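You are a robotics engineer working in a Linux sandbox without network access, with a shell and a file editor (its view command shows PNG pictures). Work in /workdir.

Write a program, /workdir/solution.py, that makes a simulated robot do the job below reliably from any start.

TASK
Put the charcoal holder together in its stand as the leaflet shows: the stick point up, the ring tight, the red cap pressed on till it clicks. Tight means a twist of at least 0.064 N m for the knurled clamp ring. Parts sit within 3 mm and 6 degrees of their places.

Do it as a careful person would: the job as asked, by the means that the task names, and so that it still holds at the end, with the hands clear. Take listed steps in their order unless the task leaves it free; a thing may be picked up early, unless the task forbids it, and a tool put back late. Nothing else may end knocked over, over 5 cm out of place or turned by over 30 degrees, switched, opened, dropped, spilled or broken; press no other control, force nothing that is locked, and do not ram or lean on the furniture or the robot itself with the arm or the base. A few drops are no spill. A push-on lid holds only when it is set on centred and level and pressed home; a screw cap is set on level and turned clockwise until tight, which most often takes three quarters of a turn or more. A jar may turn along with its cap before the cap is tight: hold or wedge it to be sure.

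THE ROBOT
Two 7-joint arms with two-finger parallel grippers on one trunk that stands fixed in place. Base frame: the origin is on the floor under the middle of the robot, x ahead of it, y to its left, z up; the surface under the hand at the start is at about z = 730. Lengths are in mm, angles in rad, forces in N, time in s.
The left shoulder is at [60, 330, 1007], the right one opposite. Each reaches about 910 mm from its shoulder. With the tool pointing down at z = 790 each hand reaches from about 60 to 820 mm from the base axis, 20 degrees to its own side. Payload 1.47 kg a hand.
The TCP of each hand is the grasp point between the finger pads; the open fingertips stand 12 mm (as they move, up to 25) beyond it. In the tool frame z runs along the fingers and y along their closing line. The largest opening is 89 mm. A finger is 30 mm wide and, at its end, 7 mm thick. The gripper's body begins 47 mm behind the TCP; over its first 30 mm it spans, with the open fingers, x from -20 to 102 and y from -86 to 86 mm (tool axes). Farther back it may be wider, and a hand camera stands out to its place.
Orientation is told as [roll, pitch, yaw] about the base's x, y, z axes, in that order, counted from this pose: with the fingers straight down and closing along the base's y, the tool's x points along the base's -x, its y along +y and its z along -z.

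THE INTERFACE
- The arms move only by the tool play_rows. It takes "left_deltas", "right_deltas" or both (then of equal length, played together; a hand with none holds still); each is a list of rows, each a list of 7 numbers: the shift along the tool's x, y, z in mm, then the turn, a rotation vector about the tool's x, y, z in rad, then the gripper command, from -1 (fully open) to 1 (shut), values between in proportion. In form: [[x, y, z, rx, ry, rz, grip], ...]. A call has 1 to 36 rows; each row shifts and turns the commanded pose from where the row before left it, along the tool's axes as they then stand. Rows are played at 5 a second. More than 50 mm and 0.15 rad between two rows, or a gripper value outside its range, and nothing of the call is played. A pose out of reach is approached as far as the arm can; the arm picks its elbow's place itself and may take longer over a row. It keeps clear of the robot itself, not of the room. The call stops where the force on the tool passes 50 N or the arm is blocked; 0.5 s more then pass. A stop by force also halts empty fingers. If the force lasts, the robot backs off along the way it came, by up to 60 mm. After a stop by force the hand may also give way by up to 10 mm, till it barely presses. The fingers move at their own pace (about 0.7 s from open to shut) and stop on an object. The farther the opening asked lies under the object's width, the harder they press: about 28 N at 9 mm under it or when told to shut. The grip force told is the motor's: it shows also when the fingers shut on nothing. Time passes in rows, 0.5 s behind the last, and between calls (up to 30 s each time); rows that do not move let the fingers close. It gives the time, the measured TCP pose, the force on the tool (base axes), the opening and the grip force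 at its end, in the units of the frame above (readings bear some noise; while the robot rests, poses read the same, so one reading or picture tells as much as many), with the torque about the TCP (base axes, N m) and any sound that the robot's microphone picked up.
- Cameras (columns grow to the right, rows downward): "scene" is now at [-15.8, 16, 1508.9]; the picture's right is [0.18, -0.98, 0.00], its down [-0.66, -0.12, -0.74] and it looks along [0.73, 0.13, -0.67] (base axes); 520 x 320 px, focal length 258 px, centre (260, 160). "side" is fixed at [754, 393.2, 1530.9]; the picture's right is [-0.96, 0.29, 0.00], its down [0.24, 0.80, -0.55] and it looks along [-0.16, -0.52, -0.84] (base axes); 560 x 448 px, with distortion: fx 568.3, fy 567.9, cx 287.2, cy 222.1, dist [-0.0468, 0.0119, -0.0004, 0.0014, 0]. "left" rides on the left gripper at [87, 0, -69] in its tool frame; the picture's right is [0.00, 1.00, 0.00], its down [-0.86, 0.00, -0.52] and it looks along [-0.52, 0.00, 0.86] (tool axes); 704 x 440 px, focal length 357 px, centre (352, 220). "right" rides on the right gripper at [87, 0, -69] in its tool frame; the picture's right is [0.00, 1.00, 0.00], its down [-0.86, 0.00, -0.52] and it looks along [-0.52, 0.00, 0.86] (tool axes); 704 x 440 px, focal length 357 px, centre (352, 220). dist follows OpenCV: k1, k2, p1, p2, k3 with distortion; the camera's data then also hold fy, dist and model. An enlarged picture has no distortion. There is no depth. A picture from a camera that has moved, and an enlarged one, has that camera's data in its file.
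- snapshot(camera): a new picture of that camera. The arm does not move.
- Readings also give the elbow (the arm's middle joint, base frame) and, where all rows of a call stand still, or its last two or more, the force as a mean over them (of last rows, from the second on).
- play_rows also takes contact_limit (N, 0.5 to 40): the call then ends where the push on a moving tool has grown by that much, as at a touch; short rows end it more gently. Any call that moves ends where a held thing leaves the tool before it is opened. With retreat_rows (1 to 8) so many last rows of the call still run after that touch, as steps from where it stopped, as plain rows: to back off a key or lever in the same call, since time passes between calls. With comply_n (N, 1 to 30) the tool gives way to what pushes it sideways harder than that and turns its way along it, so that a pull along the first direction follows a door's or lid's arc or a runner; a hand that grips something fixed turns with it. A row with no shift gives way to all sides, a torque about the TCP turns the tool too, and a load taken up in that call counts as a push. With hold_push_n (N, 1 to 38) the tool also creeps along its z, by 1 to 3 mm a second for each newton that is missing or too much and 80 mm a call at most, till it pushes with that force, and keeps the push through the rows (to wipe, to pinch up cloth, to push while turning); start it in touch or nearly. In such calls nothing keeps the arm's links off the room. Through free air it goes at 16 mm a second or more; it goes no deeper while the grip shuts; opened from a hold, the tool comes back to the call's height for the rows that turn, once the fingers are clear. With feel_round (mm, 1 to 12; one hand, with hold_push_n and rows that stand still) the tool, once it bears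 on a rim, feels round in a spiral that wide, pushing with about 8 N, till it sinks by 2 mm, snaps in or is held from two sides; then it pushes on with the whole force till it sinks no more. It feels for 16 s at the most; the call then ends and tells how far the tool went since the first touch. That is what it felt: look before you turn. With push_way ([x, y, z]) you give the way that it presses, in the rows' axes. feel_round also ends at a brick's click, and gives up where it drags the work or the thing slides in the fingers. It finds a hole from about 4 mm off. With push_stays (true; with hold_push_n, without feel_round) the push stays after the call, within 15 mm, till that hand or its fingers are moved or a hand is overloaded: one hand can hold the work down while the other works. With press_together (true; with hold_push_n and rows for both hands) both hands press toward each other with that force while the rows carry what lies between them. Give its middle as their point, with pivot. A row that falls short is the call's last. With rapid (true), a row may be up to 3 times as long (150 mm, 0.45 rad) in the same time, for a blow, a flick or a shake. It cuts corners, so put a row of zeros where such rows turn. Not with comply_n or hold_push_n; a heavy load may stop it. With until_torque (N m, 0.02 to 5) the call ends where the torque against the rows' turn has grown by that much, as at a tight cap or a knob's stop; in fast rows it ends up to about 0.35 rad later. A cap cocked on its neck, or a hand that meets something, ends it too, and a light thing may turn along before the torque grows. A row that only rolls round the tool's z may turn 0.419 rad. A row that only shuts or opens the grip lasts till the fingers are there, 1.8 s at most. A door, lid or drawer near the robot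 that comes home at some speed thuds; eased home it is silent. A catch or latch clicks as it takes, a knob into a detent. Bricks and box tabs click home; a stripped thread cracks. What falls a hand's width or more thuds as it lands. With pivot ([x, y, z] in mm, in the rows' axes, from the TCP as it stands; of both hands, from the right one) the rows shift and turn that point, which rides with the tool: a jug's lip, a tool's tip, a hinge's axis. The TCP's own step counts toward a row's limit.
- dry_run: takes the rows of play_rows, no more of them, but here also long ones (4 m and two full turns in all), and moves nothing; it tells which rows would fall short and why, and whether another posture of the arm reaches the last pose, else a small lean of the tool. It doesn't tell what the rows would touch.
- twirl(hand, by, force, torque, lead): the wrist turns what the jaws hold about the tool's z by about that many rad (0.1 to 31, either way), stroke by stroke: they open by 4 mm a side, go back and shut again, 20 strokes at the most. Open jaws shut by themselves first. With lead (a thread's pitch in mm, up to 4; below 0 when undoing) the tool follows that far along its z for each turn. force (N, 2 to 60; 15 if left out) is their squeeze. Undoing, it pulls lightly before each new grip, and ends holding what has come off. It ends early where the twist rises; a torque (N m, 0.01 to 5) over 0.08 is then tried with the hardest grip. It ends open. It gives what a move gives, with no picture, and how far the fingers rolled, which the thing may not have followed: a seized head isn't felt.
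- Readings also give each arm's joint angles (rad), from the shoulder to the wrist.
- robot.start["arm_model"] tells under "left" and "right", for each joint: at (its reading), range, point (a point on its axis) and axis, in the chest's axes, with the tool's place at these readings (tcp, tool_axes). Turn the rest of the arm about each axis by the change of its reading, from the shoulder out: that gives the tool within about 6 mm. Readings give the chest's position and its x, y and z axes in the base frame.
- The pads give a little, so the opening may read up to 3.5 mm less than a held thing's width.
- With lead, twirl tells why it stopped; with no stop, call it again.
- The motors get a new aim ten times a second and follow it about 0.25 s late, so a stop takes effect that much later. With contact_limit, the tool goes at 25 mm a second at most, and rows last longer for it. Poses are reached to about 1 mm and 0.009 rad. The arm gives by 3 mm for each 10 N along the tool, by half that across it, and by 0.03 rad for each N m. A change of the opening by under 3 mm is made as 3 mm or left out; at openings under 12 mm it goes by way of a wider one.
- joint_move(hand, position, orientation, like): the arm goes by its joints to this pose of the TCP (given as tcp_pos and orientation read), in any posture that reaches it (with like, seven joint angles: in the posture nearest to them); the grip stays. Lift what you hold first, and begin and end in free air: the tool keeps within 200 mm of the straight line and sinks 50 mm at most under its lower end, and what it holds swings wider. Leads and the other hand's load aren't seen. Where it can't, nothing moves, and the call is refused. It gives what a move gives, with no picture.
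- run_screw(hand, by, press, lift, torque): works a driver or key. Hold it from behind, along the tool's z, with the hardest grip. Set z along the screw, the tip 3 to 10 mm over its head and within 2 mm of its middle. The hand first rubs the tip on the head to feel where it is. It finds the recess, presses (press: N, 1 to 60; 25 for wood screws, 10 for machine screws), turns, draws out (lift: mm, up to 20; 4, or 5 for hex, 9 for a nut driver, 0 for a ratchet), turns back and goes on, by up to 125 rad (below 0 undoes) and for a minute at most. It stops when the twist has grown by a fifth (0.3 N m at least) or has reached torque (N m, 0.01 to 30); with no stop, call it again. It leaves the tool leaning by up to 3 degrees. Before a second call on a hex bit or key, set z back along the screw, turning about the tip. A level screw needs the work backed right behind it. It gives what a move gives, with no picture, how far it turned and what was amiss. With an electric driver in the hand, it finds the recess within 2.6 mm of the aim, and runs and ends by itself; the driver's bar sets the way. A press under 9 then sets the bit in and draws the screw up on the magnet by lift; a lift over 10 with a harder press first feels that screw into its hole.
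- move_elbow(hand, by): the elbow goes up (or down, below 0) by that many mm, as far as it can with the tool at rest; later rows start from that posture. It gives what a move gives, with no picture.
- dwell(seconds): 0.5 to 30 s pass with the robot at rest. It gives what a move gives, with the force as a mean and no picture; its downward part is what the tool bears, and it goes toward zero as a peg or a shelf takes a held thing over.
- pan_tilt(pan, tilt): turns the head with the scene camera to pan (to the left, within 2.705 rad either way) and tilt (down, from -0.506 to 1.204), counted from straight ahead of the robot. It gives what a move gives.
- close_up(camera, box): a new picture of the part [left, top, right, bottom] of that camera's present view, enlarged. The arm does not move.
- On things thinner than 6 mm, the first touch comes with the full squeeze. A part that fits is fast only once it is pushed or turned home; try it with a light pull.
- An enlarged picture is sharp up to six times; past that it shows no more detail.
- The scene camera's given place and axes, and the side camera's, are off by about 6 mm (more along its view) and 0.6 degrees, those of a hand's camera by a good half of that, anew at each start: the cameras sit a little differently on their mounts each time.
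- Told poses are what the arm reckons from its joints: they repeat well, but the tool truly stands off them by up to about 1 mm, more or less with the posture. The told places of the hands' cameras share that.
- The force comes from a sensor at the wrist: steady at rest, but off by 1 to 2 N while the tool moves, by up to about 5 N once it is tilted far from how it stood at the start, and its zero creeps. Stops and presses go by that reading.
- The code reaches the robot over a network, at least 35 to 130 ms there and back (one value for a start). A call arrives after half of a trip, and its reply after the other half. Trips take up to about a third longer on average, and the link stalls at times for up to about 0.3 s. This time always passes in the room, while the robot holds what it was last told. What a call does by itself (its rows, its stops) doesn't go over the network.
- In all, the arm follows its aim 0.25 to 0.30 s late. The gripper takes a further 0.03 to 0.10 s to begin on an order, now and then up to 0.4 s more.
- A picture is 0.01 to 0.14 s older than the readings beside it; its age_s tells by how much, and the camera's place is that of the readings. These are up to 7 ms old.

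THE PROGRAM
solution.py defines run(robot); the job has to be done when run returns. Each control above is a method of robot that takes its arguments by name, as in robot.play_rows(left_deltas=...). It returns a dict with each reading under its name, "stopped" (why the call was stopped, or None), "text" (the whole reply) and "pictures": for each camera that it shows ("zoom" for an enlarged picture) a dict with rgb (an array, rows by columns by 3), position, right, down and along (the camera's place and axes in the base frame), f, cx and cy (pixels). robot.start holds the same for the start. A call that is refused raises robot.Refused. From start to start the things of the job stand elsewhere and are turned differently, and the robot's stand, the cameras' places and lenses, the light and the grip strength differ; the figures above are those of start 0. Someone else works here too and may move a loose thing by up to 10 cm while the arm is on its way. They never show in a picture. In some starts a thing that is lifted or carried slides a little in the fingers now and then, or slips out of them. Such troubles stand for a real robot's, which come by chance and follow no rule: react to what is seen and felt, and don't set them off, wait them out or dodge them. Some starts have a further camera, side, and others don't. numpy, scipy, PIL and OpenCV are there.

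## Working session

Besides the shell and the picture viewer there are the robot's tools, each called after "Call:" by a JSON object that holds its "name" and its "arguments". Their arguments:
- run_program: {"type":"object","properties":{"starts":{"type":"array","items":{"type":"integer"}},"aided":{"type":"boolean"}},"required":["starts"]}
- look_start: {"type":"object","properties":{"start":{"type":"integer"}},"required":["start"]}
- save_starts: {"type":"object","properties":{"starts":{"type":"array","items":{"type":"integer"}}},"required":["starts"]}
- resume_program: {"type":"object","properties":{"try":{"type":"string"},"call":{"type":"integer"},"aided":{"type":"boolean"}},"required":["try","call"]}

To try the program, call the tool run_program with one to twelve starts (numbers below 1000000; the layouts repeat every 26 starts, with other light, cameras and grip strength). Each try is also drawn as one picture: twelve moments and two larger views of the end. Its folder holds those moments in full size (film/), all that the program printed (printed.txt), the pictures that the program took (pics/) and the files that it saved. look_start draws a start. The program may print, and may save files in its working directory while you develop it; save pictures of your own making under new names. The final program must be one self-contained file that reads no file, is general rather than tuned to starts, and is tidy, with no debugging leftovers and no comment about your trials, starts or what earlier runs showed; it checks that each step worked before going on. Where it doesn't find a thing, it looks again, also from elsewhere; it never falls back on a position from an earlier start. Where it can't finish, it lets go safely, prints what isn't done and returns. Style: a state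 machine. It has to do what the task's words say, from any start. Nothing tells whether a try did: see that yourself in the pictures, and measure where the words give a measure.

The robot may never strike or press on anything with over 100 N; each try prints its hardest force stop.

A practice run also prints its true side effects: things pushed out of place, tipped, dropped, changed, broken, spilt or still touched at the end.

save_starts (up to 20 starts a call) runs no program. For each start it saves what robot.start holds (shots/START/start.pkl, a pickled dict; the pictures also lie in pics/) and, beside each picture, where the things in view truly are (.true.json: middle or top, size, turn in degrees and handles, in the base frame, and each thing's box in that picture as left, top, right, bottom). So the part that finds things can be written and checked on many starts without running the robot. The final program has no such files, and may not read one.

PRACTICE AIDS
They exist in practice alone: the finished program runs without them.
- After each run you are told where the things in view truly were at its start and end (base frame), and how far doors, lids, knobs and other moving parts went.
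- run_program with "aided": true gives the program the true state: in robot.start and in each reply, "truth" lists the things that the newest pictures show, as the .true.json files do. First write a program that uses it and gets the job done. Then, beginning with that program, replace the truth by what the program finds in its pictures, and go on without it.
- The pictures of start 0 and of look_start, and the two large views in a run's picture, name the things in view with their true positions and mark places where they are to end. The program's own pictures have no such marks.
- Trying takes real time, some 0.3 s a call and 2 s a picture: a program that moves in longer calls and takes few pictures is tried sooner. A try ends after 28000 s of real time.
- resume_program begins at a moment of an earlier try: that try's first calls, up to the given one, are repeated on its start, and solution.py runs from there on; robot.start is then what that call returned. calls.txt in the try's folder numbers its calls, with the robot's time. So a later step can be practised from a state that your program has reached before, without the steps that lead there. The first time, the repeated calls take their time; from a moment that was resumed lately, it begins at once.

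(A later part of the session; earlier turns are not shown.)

```bash
cd /workdir && ls && ls runs | tail -20 && wc -l src/*.py && cat build.sh
```

```text
aided1.py
aided2.py
all.sh
build.sh
core.py
dv.py
exp.py
kin.py
last.sh
lib.py
mont.py
o.jpg
o2.jpg
pics
runs
shots
solution.py
src
start0
t1.py
t10.py
t11.py
t12.py
t13.py
t14.py
t15.py
t16.py
t17.py
t18.py
t19.py
t2.py
t20.py
t21.py
t22.py
t23.py
t24.py
t25.py
t26.py
t27.py
t28.py
t29.py
t3.py
t30.py
t31.py
t32.py
t4.py
t5.py
t6.py
t7.py
t8.py
t9.py
tmp
vis.py
vw.py
x_collect.py
x_drop.py
x_level.py
x_ref.py
x_tilt.py
028_start29
028_start31
029_start11
029_start5
029_start6
029_start78
029_start79
029_start80
029_start81
029_start82
029_start85
029_start86
029_start87
029_start88
030_start27
030_start28
030_start29
030_start31
030_start32
030_start33
  281 src/a_geometry.py
  220 src/b_vision.py
  188 src/c_scene.py
  363 src/d_arms.py
  510 src/e_job.py
   71 src/z_dev.py
 1633 total
#!/bin/sh
# build.sh [dev [extra.py]]
cd /workdir; cat src/[a-e]_*.py > core.py
if [ "$1" = dev ]; then cat core.py src/z_dev.py $2 > solution.py; else cp core.py solution.py; fi
python -c "import ast;ast.parse(open('solution.py').read())"
```

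```bash
cd /workdir && cat src/e_job.py
```

```text
# --------------------------------------------------------------------------- the state machine

class State(enum.Enum):
    PREPARE = enum.auto()    # measure where the hand cameras sit
    SURVEY = enum.auto()     # find the things from high up
    APPROACH = enum.auto()   # come down over the next part, looking at it on the way
    GRASP = enum.auto()      # take it and lift it
    CARRY = enum.auto()      # bring it before the holder
    SET_DOWN = enum.auto()   # lay it on the free table, if it cannot go in as it is held
    AIM = enum.auto()        # measure it in the fingers, and the place that it goes to
    INSERT = enum.auto()     # feel it into place and let go
    CHECK = enum.auto()      # see that it sits as it should
    TIGHTEN = enum.auto()    # screw the ring tight
    PRESS = enum.auto()      # press the cap till it clicks
    CLEAR = enum.auto()      # put down what is held, and take the hands away
    END = enum.auto()


LOOKOUTS = [(580, 0), (660, 140), (660, -140), (440, 0), (540, 330), (540, -330)]
PROBES = [(0, 0), (1.3, 0), (-1.3, 0), (0, 1.3), (0, -1.3), (2.6, 0), (-2.6, 0)]
TILTS = (0, 0.2, 0.35, 0.5, 0.65)
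MOST_VISITS = 15
FITS, FITS_SURELY = 0.38, 0.55
TIGHT_TORQUE = 0.1
STROKE = 1.0
HARDEST_PRESS = 47
Sighting = namedtuple("Sighting", "quality body rest view")


class Job:
    """Each state is the method of its name, which gives the next state."""

    def __init__(self, robot):
        self.link = Link(robot)
        self.arms = [Arm(self.link, side) for side in ("left", "right")]
        self.scene = Scene()
        self.finished = []
        self.plan = self.hold = self.taken_at = self.goal = self.trouble = None
        self.failed_looks, self.failed_inserts, self.failed_grips = 0, 0, []
        self.screwed, self.twist_felt = 0.0, False

    def run(self):
        state, visits = State.PREPARE, Counter()
        while state is not State.END:
            visits[state, self.part] += 1
            if visits[state, self.part] > MOST_VISITS:
                state = self.give_up(f"'{state.name.lower()}' keeps failing for the {self.part}")
            try:
                state = getattr(self, state.name.lower())()
            except self.link.robot.Refused as refusal:
                state = State.END if state is State.CLEAR else self.give_up(f"refused: {refusal}")
        missing = [part.step for name, part in PARTS.items() if name not in self.finished]
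        if missing:
            print(f"Not done: {'; '.join(missing)} ({self.trouble}).")
        else:
            print("Done: the holder is put together, the ring tight, the cap clicked on.")

    # ---- helpers

    @property
    def part(self):
        """The part that is being worked on."""
        return next((name for name in PARTS if name not in self.finished), "cap")

    def give_up(self, trouble):
        self.trouble = trouble
        return State.CLEAR

    def again(self, trouble, state=State.SURVEY):
        print(f"{self.part}: {trouble}")
        return state

    def hands(self):
        """Both arms, the one at work first."""
        return sorted(self.arms, key=lambda arm: arm is not self.arm)

    def holds(self):
        return self.taken_at is not None and self.arm.opening > 4

    def safe_height(self):
        """A height of the TCP at which the hand, with what it holds, is clear of all things."""
        if not self.scene.bodies:
            return self.arm.pose.p[2]
        return self.scene.top() + (120 if self.holds() else 80)

    def go(self, arm, pose):
        """Takes a hand over the things to the pose, and the other one out of its way."""
        self.arm.rise(self.safe_height())
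        if is_level(self.arm.pose):
            self.arm.shift(SWING_ROOM * UP)
        if is_level(self.arm.pose) or arm is not self.arm:
            self.arm.travel(self.arm.home)
            self.arm = arm
        return arm.travel(pose)

    def lost(self):
        self.taken_at = None
        self.scene.bodies.pop(self.part, None)
        self.arm.open(min(self.plan.opening, 2 * SHAPES[self.part].radius + 12))
        self.arm.rise(self.safe_height())
        self.arm.rest(4)
        return self.again("it has left the fingers")

    def let_go(self):
        self.arm.open(self.arm.opening + 18)
        self.taken_at = None
        self.arm.shift(15 * UP, 5)

    def find_other(self, view, name):
        """A later part as it stands or lies in the wide view, or None."""
        hunts = (self.scene.hunt(view, name, rest) for rest in (Rest.IN_PLACE, Rest.FALLEN))
        return next(itertools.chain.from_iterable(hunts), None)

    def find_next(self, view):
        """The next part, or None. Its likely poses in the wide view are tried in enlarged ones,
        and from a second point of view if it is not plainly in its place."""
        scene, name, arm, sightings = self.scene, self.part, self.arm, []

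        def sight(views, guess, rest):
            body, quality = scene.refit(views, name, guess, 8, rest)
            if not body.upright:
                quality = min(quality, ends_fit(views, body, scene.others(name)) + 0.3)
            plain = all(close.shows(body.skin).mean() > 0.7 for close in views)
            return Sighting(plain * quality - 0.08 * (rest is Rest.LEANING), body, rest, views[0])

        for rest in Rest:
            for guesses in by_place(scene.hunt(view, name, rest))[:3]:
                close = arm.zoom(np.vstack([guess.skin for guess in guesses]), 10)
                sightings += [sight([close], guess, rest) for guess in guesses]
            sightings.sort(key=lambda sighting: -sighting.quality)
            if sightings and sightings[0].quality > FITS_SURELY + 0.1 * (rest is Rest.FALLEN):
                break
        if not sightings or sightings[0].quality < FITS - 0.08:
            return None
        best = sightings[0]
        if best.rest is not Rest.IN_PLACE or best.quality < FITS_SURELY:
            arm.shift(math.copysign(90, best.body.middle[1] - arm.aim.p[1]) * Y)
            arm.rest()
            second = arm.zoom(best.body.skin, 20)
            best = max((sight([other.view, second], other.body, other.rest)
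                        for other in sightings[:10] if near(other.body, best.body)),
                       key=lambda sighting: sighting.quality)
        return best.body if best.quality > FITS else None

    def find_holder(self, view):
        """Finds the stand in a wide view, and with it the parts that are in it."""
        stand = find_stand(view)
        if stand and self.scene.built:
            self.scene.move_holder(Pose(stand.pose.p - self.scene.bodies["stand"].pose.p))
        elif stand:
            self.scene.bodies["stand"] = stand
        return stand is not None

    def sight_holder(self, name):
        """Measures where that piece of the holder is now; tells whether it was seen."""
        guess = self.scene.bodies[name]
        close = self.arm.zoom(guess.skin[guess.skin[:, 2] > guess.top - 12], 10)
        hiding = [body for body in self.scene.holder() if body is not guess]
        spin = 0.3 if guess.shape.hexagonal else 0
        turns = HEX_TURNS if guess.shape.hexagonal else NO_TURN
        body, quality = locate([close], guess, (6, 6, 0), (3, 3, 0, 0, 0, spin), hiding,
                               turns=turns)
        if quality > FITS:
            self.scene.move_holder(Pose(body.pose.p - guess.pose.p))
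            self.scene.bodies[name] = body
        return quality > FITS

    def sight_held(self):
        """The held part's pose, or None if it is not seen between the fingers."""
        tool = self.arm.pose
        guess = Body(SHAPES[self.part], tool @ self.hold)
        close = self.arm.zoom(np.vstack([guess.skin, guess.skin - 12 * UP]), 6)
        axes = frame(guess.pose.axis, tool.axis)
        spin = 0.05 if guess.shape.hexagonal else 0
        steady = locate([close], guess, (1.5, 1, 0), (1, 1, 1, 0.003, 0.02, spin), axes=axes)
        doubt, swings = (3, 1, 4, 0.003, 0.05, spin), np.outer((0, -0.12, 0.12), axes[:, 1])
        rough = [locate([close], guess.shifted(slide * axes[:, 2]), (6, 0, 4), doubt, axes=axes,
                        turns=swings)[0] for slide in (-24, -16, -8, 0, 8)]
        spins = [axes @ vector for vector in (HEX_TURNS if spin else NO_TURN)]
        slid = max((locate([close], body, (1, 0.5, 1), doubt, axes=axes, turns=spins)
                    for body in rough), key=lambda fit: fit[1])
        slid = locate([close], slid[0], (0, 0, 0), doubt, axes=axes)
        body, quality = slid if slid[1] > steady[1] + 0.08 else steady
        return body.pose if quality > FITS else None

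    def come_over(self, opening, swing):
        """Brings a hand over the part in the holder, as steep as it can be while it turns by
        `swing` to either side, and measures the part; tells whether that went well."""
        body = self.scene.bodies[self.part]
        above = body.pose.world((body.shape.height + 60) * UP)
        for tilt, arm in itertools.product(TILTS, self.arms):
            poses = [Pose(above, attitude(arm.azimuth(above) + off, tilt))
                     for off in (0, -swing, swing)]
            if all(arm.chain.solve(pose) is not None for pose in poses):
                if not self.go(arm, poses[0]):
                    return False
                arm.open(opening)
                arm.rest()
                return self.sight_holder(self.part)
        return False

    def twirl_ring(self, by, torque):
        """Screws with the wrist; gives the turn made, and whether the twist rose to tight."""
        turned, stopped = 0.0, None
        for _ in range(4):
            if stopped or turned > abs(by) - 1:
                break
            reply = self.link.call("twirl", hand=self.arm.side, by=by - math.copysign(turned, by),
                                   force=15, lead=math.copysign(1, by), torque=torque)
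            turned += abs(reply["fingers rolled"])
            stopped = reply["stopped"]
        self.arm.aim = self.arm.pose
        return turned, "torque" in (stopped or "")

    def stroke_ring(self, by, torque):
        """Does the same with a leaning hand, which goes round the ring in short strokes."""
        arm, middle, way = self.arm, self.arm.aim, math.copysign(1, by)
        start, end = (middle.turned(side * way * STROKE / 2 * UP, middle.p) for side in (1, -1))
        turned, stops = 0.0, 0
        while turned < abs(by) and stops < 2:
            arm.move(start)
            arm.open(0)
            stops = 0 if arm.move(end, until_torque=1.3 * torque) else stops + 1
            turned += abs(math.remainder(heading(start.axis) - heading(arm.pose.axis), math.tau))
            arm.open(38)
        return turned, stops == 2

    def clicked(self):
        return any("snap" in sound or "click" in sound for sound in self.link.sounds)

    # ---- states

    def prepare(self):
        for arm in self.arms:
            arm.open(FULL_OPENING)
            for shift in ((0, 0, 0), (-100, 0, 0), (-60, 120 * arm.chain.sign, -40)):
                mount = arm.travel(arm.home.shifted(shift)) and measure_mount(arm.snapshot())
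                if mount:
                    arm.mount = mount
                    break
            else:
                return self.give_up(f"the {arm.side} camera does not show its fingers")
        return State.SURVEY

    def survey(self):
        scene = self.scene
        if self.failed_looks >= len(LOOKOUTS):
            return self.give_up(f"the {self.part}, the stand or the board is nowhere to be seen")
        x, y = LOOKOUTS[self.failed_looks]
        self.failed_looks += 1
        arm = self.arm if y == 0 or self.holds() else self.arms[y < 0]
        if not self.go(arm, Pose((x, y, 1010), attitude(0, 0.55))):
            return State.SURVEY
        if self.holds():
            return State.CARRY if self.find_holder(arm.look()) else State.SURVEY
        self.taken_at = None
        arm.open(FULL_OPENING)
        view = arm.look()
        board = find_board(view)
        if board and ("board" not in scene.bodies or view.shows(board.skin[::9]).mean() > 0.8):
            scene.bodies["board"] = board
        if scene.free_to is None or x >= LOOKOUTS[0][0]:
            scene.free_to = free_depth(view) or scene.free_to
        self.find_holder(view)
        if not {"stand", "board"} <= scene.bodies.keys():
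            return self.again("the stand or the board is not in sight")
        if self.part in scene.built:
            return State.CHECK
        for name in sorted(PARTS, key=lambda name: name == self.part and self.plan is not None):
            if name not in scene.built:
                body = scene.bodies.pop(name, None)
                if not body or view.shows(body.skin).all():
                    body = self.find_other(view, name)
                if body:
                    scene.bodies[name] = body
        scene.bodies.pop(self.part, None)
        body = self.find_next(view)
        if body:
            scene.bodies[self.part] = body
            return State.APPROACH
        may_be_in = self.hold is not None and self.failed_looks == 1
        return self.again("not in sight", State.CHECK if may_be_in else State.SURVEY)

    def approach(self):
        scene, name = self.scene, self.part
        if name not in scene.bodies:
            return State.SURVEY
        plan = plan_grasp(scene, name, self.hands(), self.failed_grips)
        if plan is None:
            return self.again("no hand can get at it as it seems to lie")
        self.plan, body = plan, scene.bodies[name]
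        tool = body.pose @ plan.on_part
        self.failed_grips.append(tool)
        if not self.go(plan.arm, tool.shifted((self.safe_height() - tool.p[2]) * UP)):
            return self.again("the way to it is barred")
        self.arm.open(plan.opening)
        for window in (7, 3):
            self.arm.rest()
            body, quality = scene.refit([self.arm.zoom(body.skin, window + 4)], name, body, window)
            if quality < FITS:
                return self.again("it is not where it was")
            scene.bodies[name] = body
            tool = body.pose @ plan.on_part
            above = (body.top + 10 - lowest_finger(tool, plan.opening)) * UP
            if not self.arm.move(tool.shifted(above), 10, contact_limit=6):
                return self.again("the hand met something")
        self.failed_looks = 0
        return State.GRASP

    def grasp(self):
        scene, name, arm = self.scene, self.part, self.arm
        body = scene.bodies[name]
        tool = body.pose @ self.plan.on_part
        if body.upright:
            arm.move(tool, 5, contact_limit=5)
        elif arm.move(tool.shifted(4 * UP), 4, contact_limit=4):
            arm.shift(-6 * UP, 0.7, contact_limit=2)
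        if arm.pose.p[2] > tool.p[2] + 4:
            return self.again("the fingers met something")
        arm.open(0)
        if abs(arm.opening - 2 * body.shape.radius) > 4.5:
            return self.lost()
        self.taken_at, self.hold = arm.pose, pinched(arm.pose, body)
        self.failed_inserts, self.failed_grips = 0, []
        self.link.sounds.clear()
        scene.note_peg(name)
        if name in scene.built:
            scene.built.remove(name)
        arm.shift(20 * (body.pose.axis if body.upright else UP), 5)
        return State.CARRY

    def carry(self):
        scene, name, arm, hold = self.scene, self.part, self.arm, self.hold
        if not self.holds():
            return self.lost()
        _, way = best_placing(scene, name, arm, hold)
        if way is None:
            return State.SET_DOWN
        high, low = way
        clear = scene.top(name) + 20
        arm.rise(arm.pose.p[2] + clear - Body(SHAPES[name], arm.pose @ hold).bottom)
        if self.holds() and is_level(high) and not is_level(arm.pose):
            arm.shift(SWING_ROOM * (UP - 0.7 * X))
        there = self.holds() and arm.travel(high)
        down = there and arm.move(low, 10, contact_limit=5)
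        arm.rest()
        if not self.holds():
            return self.lost()
        if not there:
            return self.again("it cannot be brought to the holder so", State.SET_DOWN)
        return State.AIM if down else self.again("it met something on the way")

    def set_down(self):
        scene, name, arm = self.scene, self.part, self.arm
        held = Body(SHAPES[name], self.taken_at @ self.hold)
        tilt = 0 if held.upright else held.shape.lying_tilt
        level = self.taken_at.turned((tilt - held.tilt) * unit(np.cross(UP, held.pose.axis)), UP)
        spot = (min(body.skin[:, 0].min() for body in scene.others(name)) - 120, 0, 0)
        for way in (-arm.chain.sign * math.pi / 2, 0, arm.chain.sign * math.pi / 2):
            tool = level.turned((way - heading(level.R @ X)) * UP, UP)
            held = Body(held.shape, tool @ self.hold)
            tool = tool.shifted((spot - held.middle) * (1, 1, 0) + (TABLE - held.bottom) * UP)
            if self.go(arm, tool.shifted((self.safe_height() - tool.p[2]) * UP)):
                break
        else:
            return self.give_up(f"the {name} cannot be brought to the holder")
        if arm.move(tool.shifted(30 * UP), 20):
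            arm.shift(-34 * UP, 1.5, contact_limit=2)
        if not self.holds():
            return self.lost()
        scene.bodies[name] = Body(held.shape, arm.pose @ self.hold)
        self.let_go()
        self.hold = None
        return State.SURVEY

    def aim(self):
        scene, name, arm = self.scene, self.part, self.arm
        held = self.sight_held()
        if held:
            self.hold = arm.pose.inverse() @ held
        else:
            print(f"{name}: not made out in the fingers, going by feel")
            held = arm.pose @ self.hold
        if not self.sight_holder(PARTS[name].base):
            return self.again("the holder is not where it was")
        seat = scene.seated(name).pose
        axes = frame(UP, held.R @ X)
        if SHAPES[name].hexagonal:
            axes = turn(math.remainder(heading(seat.R @ X) - heading(axes @ X), SIXTH) * UP) @ axes
        self.goal = Pose(seat.p, axes)
        self.failed_looks = 0
        return State.INSERT

    def insert(self):
        name, arm, hold = self.part, self.arm, self.hold
        part, home = PARTS[name], self.goal @ hold.inverse()
        lift = max(-3, early_release(name, home, arm.opening))
        hover = part.entry + 4 - part.seat
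        ahead = frame(UP, home.axis)

        def over_seat():
            return arm.pose.world(hold.p)[2] - self.goal.p[2]

        arm.move(home.shifted(max(over_seat(), hover + 10) * UP), 20)
        for probe in PROBES:
            arm.settle(home.shifted(ahead @ (*probe, 0) + hover * UP), hold.p, contact_limit=4)
            for limit in (3, 5, 8):
                arm.shift((lift - over_seat()) * UP, 1.2, contact_limit=limit)
                if not self.holds():
                    return self.lost()
                if over_seat() < max(lift, 0) + 3.5:
                    self.let_go()
                    self.scene.bodies[name] = self.scene.seated(name)
                    return State.CHECK
                if over_seat() > part.entry - part.seat - 1:
                    break
            arm.shift(max(0, hover - over_seat()) * UP, 3)
        self.failed_inserts += 1
        return self.again("it does not go in",
                          State.CARRY if self.failed_inserts % 3 else State.SET_DOWN)

    def check(self):
        scene, name = self.scene, self.part
        guess = scene.seated(name)
        top = guess.pose.world(guess.shape.height * UP)
        views = []
        for back in (0, 90):
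            for arm in self.hands():
                axes = attitude(arm.azimuth(top), 0.6)
                pose = Pose(top + 75 * UP - back * unit(axes[:, 2] * (1, 1, 0)), axes)
                if arm.chain.solve(pose) is not None and self.go(arm, pose):
                    arm.open(60)
                    arm.rest()
                    views.append(arm.zoom(np.vstack([guess.skin, top + 15 * UP]), 6))
                    break
        if name in scene.built:
            scene.built.remove(name)
        turns = HEX_TURNS if guess.shape.hexagonal else NO_TURN
        body, quality = locate(views, guess.shifted(7 * UP), (4, 4, 12), (2, 2, 3, 0.01, 0.01, 0.1),
                               scene.holder(), turns=turns)
        proud = body.pose.p[2] - guess.pose.p[2]
        felt_in = name in scene.bodies
        if quality < (FITS if felt_in else 0.5) or proud < -5:
            scene.bodies.pop(name, None)
            return self.again("not seen in the holder")
        scene.bodies[name] = body
        self.failed_looks = 0
        if proud > 3:
            return self.again("it stands too high", State.APPROACH)
        scene.move_holder(Pose((body.pose.p - guess.pose.p) * (1, 1, 0)))
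        scene.built.append(name)
        if name == "ring" and not (self.twist_felt and (self.screwed > 12 or proud < -1.8)):
            return State.TIGHTEN
        if name == "cap" and not self.clicked():
            return State.PRESS
        self.finished.append(name)
        self.hold = None
        return State.CLEAR if name == "cap" else State.APPROACH

    def tighten(self):
        if not self.come_over(44, STROKE / 2):
            return self.again("it is not where it was")
        arm, ring = self.arm, self.scene.bodies["ring"]
        tool = Pose(ring.pose.p + 30 * UP, arm.aim.R)
        arm.move(tool.shifted(40 * UP), 10)
        if not arm.settle(tool, np.zeros(3), contact_limit=5):
            return self.again("the fingers met something", State.CHECK)
        screw = self.twirl_ring if tool.axis[2] < -0.999 else self.stroke_ring
        if self.twist_felt:
            print("ring: it jams before the end of its thread, and is turned back")
            screw(-self.screwed - 2, 1.3 * TIGHT_TORQUE)
            self.screwed, self.twist_felt = 0.0, False
        else:
            turned, self.twist_felt = screw(26.0, TIGHT_TORQUE)
            self.screwed += turned
        arm.open(44)
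        return State.CHECK

    def press(self):
        if not self.come_over(44, 0):
            return self.again("it is not where it was")
        arm, cap = self.arm, self.scene.bodies["cap"]
        arm.open(0)
        point = np.array([0 if arm.aim.axis[2] < -0.999 else -14, 0, fingertip(0)])
        top = cap.pose.world(cap.shape.height * UP)
        arm.settle(Pose(top + 5 * UP - arm.aim.R @ point, arm.aim.R), point, contact_limit=5)
        unloaded = arm.rest()[2]
        arm.shift(-10 * UP, 1, contact_limit=3)
        steps = 0
        while (not self.clicked() and steps < 50
               and arm.reading("ft_force")[2] - unloaded < HARDEST_PRESS):
            drift = (top - arm.pose.world(point)) * (1, 1, 0)
            arm.push(0.25 * drift - 1.5 * UP)
            steps += 1
        arm.push(5 * UP, rows=2 + steps // 3)
        return State.CHECK

    def clear(self):
        arm = self.arm
        if self.holds():
            self.go(arm, self.taken_at.shifted((self.safe_height() - self.taken_at.p[2]) * UP))
            arm.move(self.taken_at, 4, contact_limit=3)
            self.let_go()
        self.go(arm, arm.home)
        return State.END


def run(robot):
    Job(robot).run()
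```

```bash
cd /workdir && cat src/a_geometry.py src/b_vision.py
```

```text
"""Puts the charcoal holder together in its stand: barrel, collet, stick, ring, cap.

The hand cameras find each thing by fitting its shape to the edges in the picture. A state
machine (Job) fetches the parts in the leaflet's order, feels each one into its place, screws
the ring tight and presses the cap on till it clicks. A part that is moved or dropped is looked
for again and taken as it stands or lies. Lengths are in mm, angles in rad, forces in N.
"""
import enum
import itertools
import math
from collections import Counter, namedtuple

import cv2
import numpy as np
from scipy.spatial.transform import Rotation

TABLE = 730.0
X, Y, UP = np.eye(3)
SIXTH = math.pi / 3


# ------------------------------------------------------------------------------------ geometry

def turn(vector):
    return Rotation.from_rotvec(vector).as_matrix()


def unit(vectors):
    return vectors / np.maximum(np.linalg.norm(vectors, axis=-1, keepdims=True), 1e-9)


def heading(vector):
    return math.atan2(vector[1], vector[0])


def frame(axis, toward):
    """Axes with z along `axis` and x as near to `toward` as can be."""
    y = unit(np.cross(axis, toward))
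    return np.column_stack([np.cross(y, axis), y, axis])


def lattice(reach, step):
    """Points `step` apart in a box that reaches so far to each side of the origin."""
    ticks = [np.arange(-(r // step), r // step + 1) * step for r in reach]
    return np.stack(np.meshgrid(*ticks), -1).reshape(-1, 3)


def line(a, b, gap):
    """Points along a straight edge, each with the edge's direction."""
    a, b = np.array(a, float), np.array(b, float)
    n = max(1, round(np.linalg.norm(b - a) / gap))
    return np.hstack([a + np.outer((np.arange(n) + 0.5) / n, b - a), np.tile(unit(b - a), (n, 1))])


def circle(radius, z, gap):
    """Points round a level circle, each with the circle's direction."""
    a = np.linspace(0, 2 * math.pi, max(8, round(2 * math.pi * radius / gap)), endpoint=False)
    c, s = np.cos(a), np.sin(a)
    return np.column_stack([radius * c, radius * s, z + 0 * a, -s, c, 0 * a])


class Pose:
    """A place and three axes; also a rigid motion."""

    def __init__(self, p=(0, 0, 0), R=np.eye(3)):
        self.p, self.R = np.array(p, float), R

    def __matmul__(self, other):
        return Pose(self.world(other.p), self.R @ other.R)

    def inverse(self):
        return Pose(-self.p @ self.R, self.R.T)

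    def world(self, points):
        return self.p + points @ self.R.T

    def local(self, points):
        return (points - self.p) @ self.R

    def shifted(self, shift):
        return Pose(self.p + shift, self.R)

    def turned(self, vector, about):
        Q = turn(vector)
        return Pose(about + Q @ (self.p - about), Q @ self.R)

    @property
    def axis(self):
        return self.R[:, 2]


# -------------------------------------------------------------------------------------- shapes

class Turned:
    """A shape round the z axis. `outer` and `bore` list (height, radius, shows as an edge)."""

    FLATS = np.array([turn(k * SIXTH * UP) @ X for k in range(3)])
    CORNERS = np.array([turn((k + 0.5) * SIXTH * UP) @ X for k in range(7)]) / math.cos(SIXTH / 2)

    def __init__(self, outer, bore=(), hex_up_to=-1, hex_bore=False):
        self.outer, self.bore = np.array(outer, float), np.array(bore, float).reshape(-1, 3)
        self.hex_up_to, self.hex_bore = hex_up_to, hex_bore
        self.hexagonal = hex_bore or hex_up_to > 0
        self.height, self.radius = self.outer[-1, 0], self.outer[:, 1].max()
        self.middle = self.height / 2 * UP
        widest_at = self.outer[self.outer[:, 1].argmax(), 0]
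        self.lying_tilt = math.atan2(widest_at + 1, self.radius - self.radius_at(1))
        self.skin = np.vstack([circle(self.radius_at(z), z, 3)[:, :3] for z in
                               np.linspace(0, self.height, round(self.height / 3))])

    def radius_at(self, z):
        return np.interp(z, self.outer[:, 0], self.outer[:, 1])

    def solid(self, points):
        z = points[..., 2]
        round_r = np.hypot(points[..., 0], points[..., 1])
        hex_r = np.abs(points @ self.FLATS.T).max(-1) if self.hexagonal else round_r
        inside = (z > 0.1) & (z < self.height - 0.1)
        inside &= np.where(z < self.hex_up_to, hex_r, round_r) < self.radius_at(z) - 0.15
        if len(self.bore):
            bore_r = np.interp(z, self.bore[:, 0], self.bore[:, 1], left=-1)
            inside &= (hex_r if self.hex_bore else round_r) > bore_r + 0.15
        return inside

    def rim(self, z, radius, hexagonal, gap):
        if not hexagonal:
            return [circle(radius, z, gap)]
        corners = self.CORNERS * radius + z * UP
        return [line(a, b, gap) for a, b in zip(corners, corners[1:])]

    def edges(self, eye, gap):
        """The rims, and the lines along which the sides turn away from the eye."""
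        found = []
        for z, r, _ in self.outer[self.outer[:, 2] > 0]:
            found += self.rim(z, r, z <= self.hex_up_to, gap)
        for z, r, _ in self.bore[self.bore[:, 2] > 0]:
            found += self.rim(z, r, self.hex_bore, gap)
        for (z0, r0, _), (z1, r1, _) in zip(self.outer, self.outer[1:]):
            if z1 - z0 < 1.5:
                continue
            cosine = (r0 + (r1 - r0) / (z1 - z0) * (eye[2] - z0)) / (math.hypot(*eye[:2]) + 1e-6)
            ways = []
            if z1 <= self.hex_up_to:
                ways = self.CORNERS[:6]
            elif abs(cosine) < 1:
                ways = [turn((heading(eye) + s * math.acos(cosine)) * UP) @ X for s in (1, -1)]
            found += [line(w * r0 + z0 * UP, w * r1 + z1 * UP, gap) for w in ways]
        return np.vstack(found)


class Blocks:
    """A shape of boxes, each given by its lowest and its highest corner."""

    hexagonal = False

    def __init__(self, *boxes):
        self.boxes = np.array(boxes, float)
        self.middle = self.boxes[0].mean(0)

    @property
    def skin(self):
        """Points on the boxes' tops."""
        return np.vstack([lattice(((hi - lo) / 2 + 0.01) * (X + Y), 2.5)
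                          + np.append((lo + hi)[:2] / 2, hi[2]) for lo, hi in self.boxes])

    def distance(self, points):
        return np.min([np.linalg.norm(points - np.clip(points, lo, hi), axis=-1)
                       for lo, hi in self.boxes], 0)

    def solid(self, points):
        x, y, z = np.moveaxis(points, -1, 0)
        return np.any([(x > x0) & (x < x1) & (y > y0) & (y < y1) & (z > z0) & (z < z1)
                       for (x0, y0, z0), (x1, y1, z1) in self.boxes + [[0.1], [-0.1]]], 0)

    def edges(self, eye, gap):
        """The edges round the boxes' tops."""
        found = []
        for (x0, y0, _), (x1, y1, z) in self.boxes:
            corners = [(x0, y0, z), (x1, y0, z), (x1, y1, z), (x0, y1, z), (x0, y0, z)]
            found += [line(a, b, 3 * gap) for a, b in zip(corners, corners[1:])]
        return np.vstack(found)


class Body(namedtuple("Body", "shape pose")):
    """A shape at a pose; the pose's origin is the middle of its foot."""

    def moved(self, motion):
        return Body(self.shape, motion @ self.pose)

    def shifted(self, shift):
        return Body(self.shape, self.pose.shifted(shift))

    def solid(self, points):
        return self.shape.solid(self.pose.local(points))

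    @property
    def middle(self):
        return self.pose.world(self.shape.middle)

    @property
    def skin(self):
        return self.pose.world(self.shape.skin)

    @property
    def bottom(self):
        return self.skin[:, 2].min()

    @property
    def top(self):
        return self.skin[:, 2].max()

    @property
    def tilt(self):
        return math.acos(min(1, self.pose.axis[2]))

    @property
    def upright(self):
        return self.tilt < 0.7


BOARD_TOP = 18.0
SHAPES = {
    "board": Blocks([(-75, -95, 0), (75, 95, BOARD_TOP)], [(67, -95, BOARD_TOP), (75, 95, 32)]),
    "stand": Turned([(0, 46, 1), (14.7, 46, 1), (36, 23.5, 0)], [(8, 10.2, 0), (36, 10.2, 1)],
                    hex_bore=True),
    "barrel": Turned([(0, 9.3, 1), (1, 10, 0), (81.3, 10, 1), (82, 9.3, 0), (82.1, 8.7, 0),
                      (93.4, 9, 1), (94, 8, 1)], [(60, 6.7, 0), (94, 6.7, 1)], hex_up_to=82),
    "collet": Turned([(0, 5.7, 1), (0.7, 6.5, 1), (19.99, 6.5, 0), (20, 8, 1), (27.5, 8, 1),
                      (31, 6.8, 1)], [(0, 4.25, 1), (31, 4.25, 1)]),
    "stick": Turned([(0, 3, 1), (1, 4, 1), (72, 4, 1), (86, 1, 1)]),
    "ring": Turned([(0, 13.3, 1), (25.6, 13.2, 1), (25.61, 8, 1), (31.3, 8, 1), (33, 7, 1)],
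                   [(0, 9.4, 1), (20, 9.4, 0), (24, 4.6, 0), (33, 4.6, 1)]),
    "cap": Turned([(0, 11, 1), (30.2, 11, 1), (36.2, 9, 0), (38, 4, 0)],
                  [(0, 8.5, 1), (30, 8.5, 0)]),
}
RAIL = Blocks(*([(65, -97, 0), (77, 97, top)] for top in (BOARD_TOP, 33)))
PEGS = {name: Turned([(0, radius, 0), (12, radius, 1)])
        for name, radius in (("collet", 3.5), ("ring", 8), ("cap", 7))}

# grip: the fingers' lowest point, over the part's foot; sunk: its depth in the board's hole;
# base: the thing whose axis it is aimed at; slide: how far it may slide home by its own weight.
# Over the table: mouth, the height that the fingers keep above; entry, where the part's foot
# begins to go in or on; seat, where its foot comes to rest.
Part = namedtuple("Part", "step grip sunk base slide mouth entry seat")
PARTS = {
    "barrel": Part("barrel into the stand", 48, 13, "stand", 14, 36, 36, 8),
    "collet": Part("collet into the barrel", 12, 0, "barrel", 14, 102, 102, 82),
    "stick": Part("stick into the collet", 50, 14, "collet", 30, 113, 113, 58),
    "ring": Part("ring on and tight", 4, 0, "collet", 12, 90, 144, 94),
    "cap": Part("cap on and clicked", 5, 0, "ring", 12, 116, 144, 117.5),
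}


# --------------------------------------------------------------------------------- the gripper

FULL_OPENING = 88.7
CAMERA_MOUNT = Pose((86.7, 0, -69.4), frame(unit(np.array([-0.517, 0, 0.856])), Y))
PALM = Blocks([(-20, -86, -77), (102, 86, -47)], [(45, -45, -105), (115, 45, -55)],
              [(-42, -45, -130), (45, 45, -77)], [(-60, -60, -300), (60, 60, -130)])
# Outline of a fully open finger in the tool's axes, as the hand camera sees it.
FINGER_EDGES = [((11.45, 44.42, 10.65), (-10.55, 44.54, 10.8)),
                ((-14.5, 44.55, 7.25), (-13.66, 44.18, -22.75)),
                ((16.3, 51.19, -3.75), (16.28, 51.18, 8.25)),
                ((15.64, 50.65, 10.03), (15.76, 47.35, 9.9))]


def fingertip(opening):
    """How far the fingertips stand beyond the TCP."""
    return 24.9 - (opening - 18) ** 2 / 400


def fingers(opening, margin=0.0):
    """Both fingers with their links, in the tool's axes."""
    y, z = opening / 2, fingertip(opening)
    boxes = np.array([[(-15, y, z - 45), (15, y + 7, z)],
                      [(-11, y + 7, z - 45), (11, y + 14, z - 12)],
                      [(-18, y + 3, -47), (18, y + 22, z - 36)],
                      [(-18, y + 22, -47), (18, y + 45, z - 52)]]) + [[-margin], [margin]]
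    return Blocks(*boxes, *np.sort(boxes * (1, -1, 1), 1))


# -------------------------------------------------------------------------------------- seeing

# A pixel's red over green, blue over green and brightness (logarithms), each against the
# table's, which takes the light's and the camera's cast out; and how rough it is round there.
Tints = namedtuple("Tints", "red blue light rough")
COLOURS = {
    "table": lambda t: (abs(t.red) < 0.08) & (abs(t.blue) < 0.08),
    "board": lambda t: (abs(t.red - 0.16) < 0.07) & (abs(t.blue - 0.15) < 0.06),
    "stand": lambda t: t.blue - t.red > 0.07,
    "barrel": lambda t: (t.red > 0.27) & (t.red < 0.8) & (t.blue < 0.02),
    "collet": lambda t: (t.blue < -0.25) & (t.red < 0.8),
    "stick": lambda t: (t.light < -0.55) & (abs(t.red - 0.15) < 0.12) & (t.blue > -0.05),
    "ring": lambda t: (abs(t.red - 0.15) < 0.12) & (abs(t.blue - 0.1) < 0.1) & (t.rough > 0.04),
    "cap": lambda t: t.red > 0.65,
}
RAY_STEPS = np.geomspace(0.4, 130, 50)[:, None]


class View:
    """A picture, the pose of its camera, and the fingers that stand in it."""

    def __init__(self, picture, camera, blind=None):
        self.rgb, self.f, self.camera, self.blind = picture["rgb"], picture["f"], camera, blind
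        self.centre = np.array([picture["cx"], picture["cy"]]) - 0.5
        self.size = np.array(self.rgb.shape[1::-1])
        self.maps = {}

    def project(self, points):
        q = self.camera.local(points)
        return self.centre + self.f * q[..., :2] / np.maximum(q[..., 2:], 1)

    def rays(self, pixels):
        flat = (pixels - self.centre) / self.f
        return np.concatenate([flat, np.ones_like(flat[..., :1])], -1) @ self.camera.R.T

    def ground(self, pixels, z):
        """Where the pixels' rays come down to height z."""
        rays = self.rays(pixels)
        return self.camera.p + rays * (z - self.camera.p[2]) / np.minimum(rays[..., 2:], -0.05)

    def scale(self, points):
        """Pixels per mm."""
        return self.f / np.maximum(self.camera.local(points)[..., 2], 1)

    def shows(self, points):
        """Which points lie in the picture and clear of the fingers."""
        pixels = self.project(points)
        seen = ((pixels > 3) & (pixels < self.size - 4)).all(-1)
        if self.blind and seen.any():
            rays = unit(points[seen] - self.camera.p)[:, None] * np.arange(50, 150, 2)[:, None]
            nearer = np.arange(50, 150, 2) < self.f / self.scale(points[seen])[:, None]
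            seen[seen] = ~(self.blind.solid(self.camera.p + rays) & nearer).any(1)
        return seen

    @staticmethod
    def sample(image, pixels):
        pixels = pixels.astype(np.float32)
        return cv2.remap(image, pixels[..., 0], pixels[..., 1], cv2.INTER_LINEAR)

    def across(self, pixels, normals, blur):
        """The squared contrast across the given lines less that along them, and their sum."""
        blur = max(0.7, 2 ** (round(2 * math.log2(blur)) / 2))
        if blur not in self.maps:
            rgb = self.rgb.astype(np.float32) + 20
            soft, level = (cv2.GaussianBlur(rgb, (0, 0), k * blur) for k in (1, 4))
            gx, gy = (cv2.Sobel(soft, -1, *d) * (blur / 8) / level for d in ((1, 0), (0, 1)))
            self.maps[blur] = np.dstack([(gx * gx).sum(2), (gy * gy).sum(2), (gx * gy).sum(2)])
        xx, yy, xy = np.moveaxis(self.sample(self.maps[blur], pixels), -1, 0)
        nx, ny = normals[..., 0], normals[..., 1]
        return (xx - yy) * (nx * nx - ny * ny) + 4 * xy * nx * ny, xx + yy

    def colour(self, name):
        """A mask of the pixels with that thing's colour. The table must fill much of the view."""
        if "tints" not in self.maps:
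            log = np.log(cv2.GaussianBlur(self.rgb.astype(np.float32), (0, 0), 0.8) + 8)
            red, blue, light = log[..., 0] - log[..., 1], log[..., 2] - log[..., 1], log.mean(2)
            table = red + blue < np.percentile(red + blue, 40)
            rough = np.sqrt(abs(cv2.blur(light ** 2, (7, 7)) - cv2.blur(light, (7, 7)) ** 2))
            self.maps["tints"] = Tints(*(tint - np.median(tint[table])
                                         for tint in (red, blue, light)), rough)
        return COLOURS[name](self.maps["tints"]).astype(np.float32)

    def patch(self, body):
        """A mask of the pixels that the body covers."""
        hull = cv2.convexHull(self.project(body.skin).round().astype(np.int32))
        return cv2.fillConvexPoly(np.zeros(self.rgb.shape[:2], np.uint8), hull, 1) > 0

    def share(self, body, name):
        """How much of the body's place in the picture has that thing's colour."""
        patch = self.patch(body)
        return self.colour(name)[patch].sum() / max(1, patch.sum())

    def outline(self, body, hiding=(), gap=0.7):
        """The body's edges as far as neither it nor the `hiding` bodies cover them."""
        edges = body.shape.edges(body.pose.local(self.camera.p), gap)
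        points, ways = body.pose.world(edges[:, :3]), edges[:, 3:] @ body.pose.R.T
        seen = self.shows(points)
        rays = points[seen, None] + unit(self.camera.p - points[seen])[:, None] * RAY_STEPS
        seen[seen] = ~np.any([other.solid(rays).any(1) for other in (body, *hiding)], 0)
        return Outline(self, points[seen], ways[seen])


class Outline:
    """Edge points that are expected in a view, with the edges' directions."""

    def __init__(self, view, points, ways):
        self.view, self.points, self.ways = view, points, ways

    def part(self, chosen):
        return Outline(self.view, self.points[chosen], self.ways[chosen])

    def drawn(self, motion):
        """The moved points, their pixels, normals and weights (foreshortened ones count less)."""
        points = motion.world(self.points)
        pixels = self.view.project(points)
        along = self.view.project(motion.world(self.points + 0.1 * self.ways)) - pixels
        weights = np.minimum(1, 10 * np.linalg.norm(along, axis=1) / self.view.scale(points))
        return points, pixels, unit(along)[:, ::-1] * (1, -1), weights

    def scores(self, shifts, blur):
        """How well the picture's edges run along the outline at each shift, from -1 to 1."""
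        if len(self.points) < 8:
            return np.zeros(len(shifts))
        points, _, normals, weights = self.drawn(Pose())
        blur *= self.view.scale(points).mean()
        found = []
        for some in np.array_split(shifts, 1 + len(shifts) // 2000):
            across, total = self.view.across(self.view.project(points + some[:, None]),
                                             normals, blur)
            found.append(across / (total + 0.03 ** 2) @ weights / weights.sum())
        return np.concatenate(found)

    def match(self, motion, reach):
        """Finds an edge beside each point: gives the way to it, its distance and its clarity."""
        view = self.view
        points, pixels, normals, weights = self.drawn(motion)
        scale = view.scale(points)
        span = max(2.0, reach * scale.mean())
        steps = np.linspace(-span, span, 25)
        across, _ = view.across(pixels[:, None] + normals[:, None] * steps[:, None],
                                normals[:, None], span / 6)
        contrast = np.sqrt(np.maximum(across, 0))
        before, here, after = contrast[:, :-2], contrast[:, 1:-1], contrast[:, 2:]
        peaks = here * ((here > before) & (here >= after))
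        best = (peaks / (peaks + 0.05) * np.exp(-1.5 * (steps[1:-1] / span) ** 2)).argmax(1)
        a, b, c, peak = (v[np.arange(len(best)), best] for v in (before, here, after, peaks))
        between = np.clip(0.5 * (a - c) / np.minimum(a - 2 * b + c, -1e-9), -0.5, 0.5)
        offset = steps[best + 1] + between * (steps[1] - steps[0])
        slant = -((pixels - view.centre) * normals).sum(1) / view.f
        ways = unit(np.column_stack([normals, slant])) @ view.camera.R.T
        clarity = peak ** 2 / (peak ** 2 + 0.02 ** 2)
        return points, ways, offset / scale / np.hypot(1, slant), clarity, weights


def align(outlines, about, window, doubt, axes=np.eye(3), step=0.5):
    """The motion that lays the outlines on the pictures' edges, and the share that then fits.

    Shifts along `axes` are tried within `window`. The best one is refined in all six freedoms
    (turning round `about`), each as far as its `doubt` allows.
    """
    outlines = [outline for outline in outlines if len(outline.points) >= 8]
    if not outlines:
        return Pose(), 0.0
    shifts = lattice(window, step) @ axes.T
    shift = shifts[sum(outline.scores(shifts, 0.6 * step) for outline in outlines).argmax()]
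    motion, state, doubt = Pose(shift), np.zeros(6), np.array(doubt, float)
    for reach in (3 * step, 2 * step, 1, 0.7, 0.5, 0.5, 0.4):
        normal, pull, fitting = np.eye(6), -state, []
        for outline in outlines:
            points, ways, miss, clarity, weights = outline.match(motion, reach)
            slopes = np.hstack([ways @ axes, np.cross(points - about - shift, ways) @ axes]) * doubt
            weights = weights / weights.sum()
            trust = 30 * weights * clarity / ((0.4 * reach) ** 2 + miss ** 2)
            normal, pull = normal + slopes.T * trust @ slopes, pull + slopes.T @ (trust * miss)
            near = np.maximum(0.25, 0.6 / outline.view.scale(points))
            fitting.append(weights @ (clarity * np.exp(-(miss / near) ** 2)))
        state = state + np.linalg.solve(normal, pull)
        change = (state * doubt).reshape(2, 3) @ axes.T
        motion = Pose(shift).turned(change[1], about + shift).shifted(change[0])
    return motion, float(np.mean(fitting))


def locate(views, guess, window, doubt, hiding=(), axes=np.eye(3), step=0.5, turns=((0, 0, 0),)):
    """The body near `guess` in the views, and how well it fits; each of the turns is tried."""
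    results = []
    for vector in turns:
        body = guess.moved(Pose().turned(vector, guess.middle))
        outlines = [view.outline(body, hiding, gap=1.2) for view in views]
        motion, quality = align(outlines, body.middle, window, doubt, axes, step)
        results.append((body.moved(motion), quality))
    return max(results, key=lambda result: result[1])


def ends_fit(views, body, hiding):
    """How well the worse of the body's visible ends fits: poorly, if it lies the other way."""
    outlines, fits = [view.outline(body, hiding, gap=1) for view in views], [1.0]
    for end in (0, body.shape.height):
        pieces = [outline.part(abs(body.pose.local(outline.points)[:, 2] - end) < 14)
                  for outline in outlines]
        if max(len(piece.points) for piece in pieces) > 20:
            fits.append(align(pieces, body.middle, (0, 0, 0), np.zeros(6))[1])
    return min(fits)


def measure_mount(picture):
    """Where the hand camera truly sits, from the open fingers in its picture; None if unclear."""
    edges = np.vstack([line(np.multiply(a, side), np.multiply(b, side), 0.7)
                       for a, b in FINGER_EDGES for side in ((1, 1, 1), (1, -1, 1))])
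    view = View(picture, CAMERA_MOUNT)
    motion = Pose()
    for window, step in ((12, 0.8), (0, 0.3)):
        points = motion.world(edges[:, :3])
        seen = view.shows(points)
        outline = Outline(view, points[seen], edges[seen, 3:])
        further, quality = align([outline], CAMERA_MOUNT.p, [window] * 3, [3] * 3 + [0.006] * 3,
                                 CAMERA_MOUNT.R, step)
        motion = further @ motion
    return motion.inverse() @ CAMERA_MOUNT if quality > 0.7 else None
```

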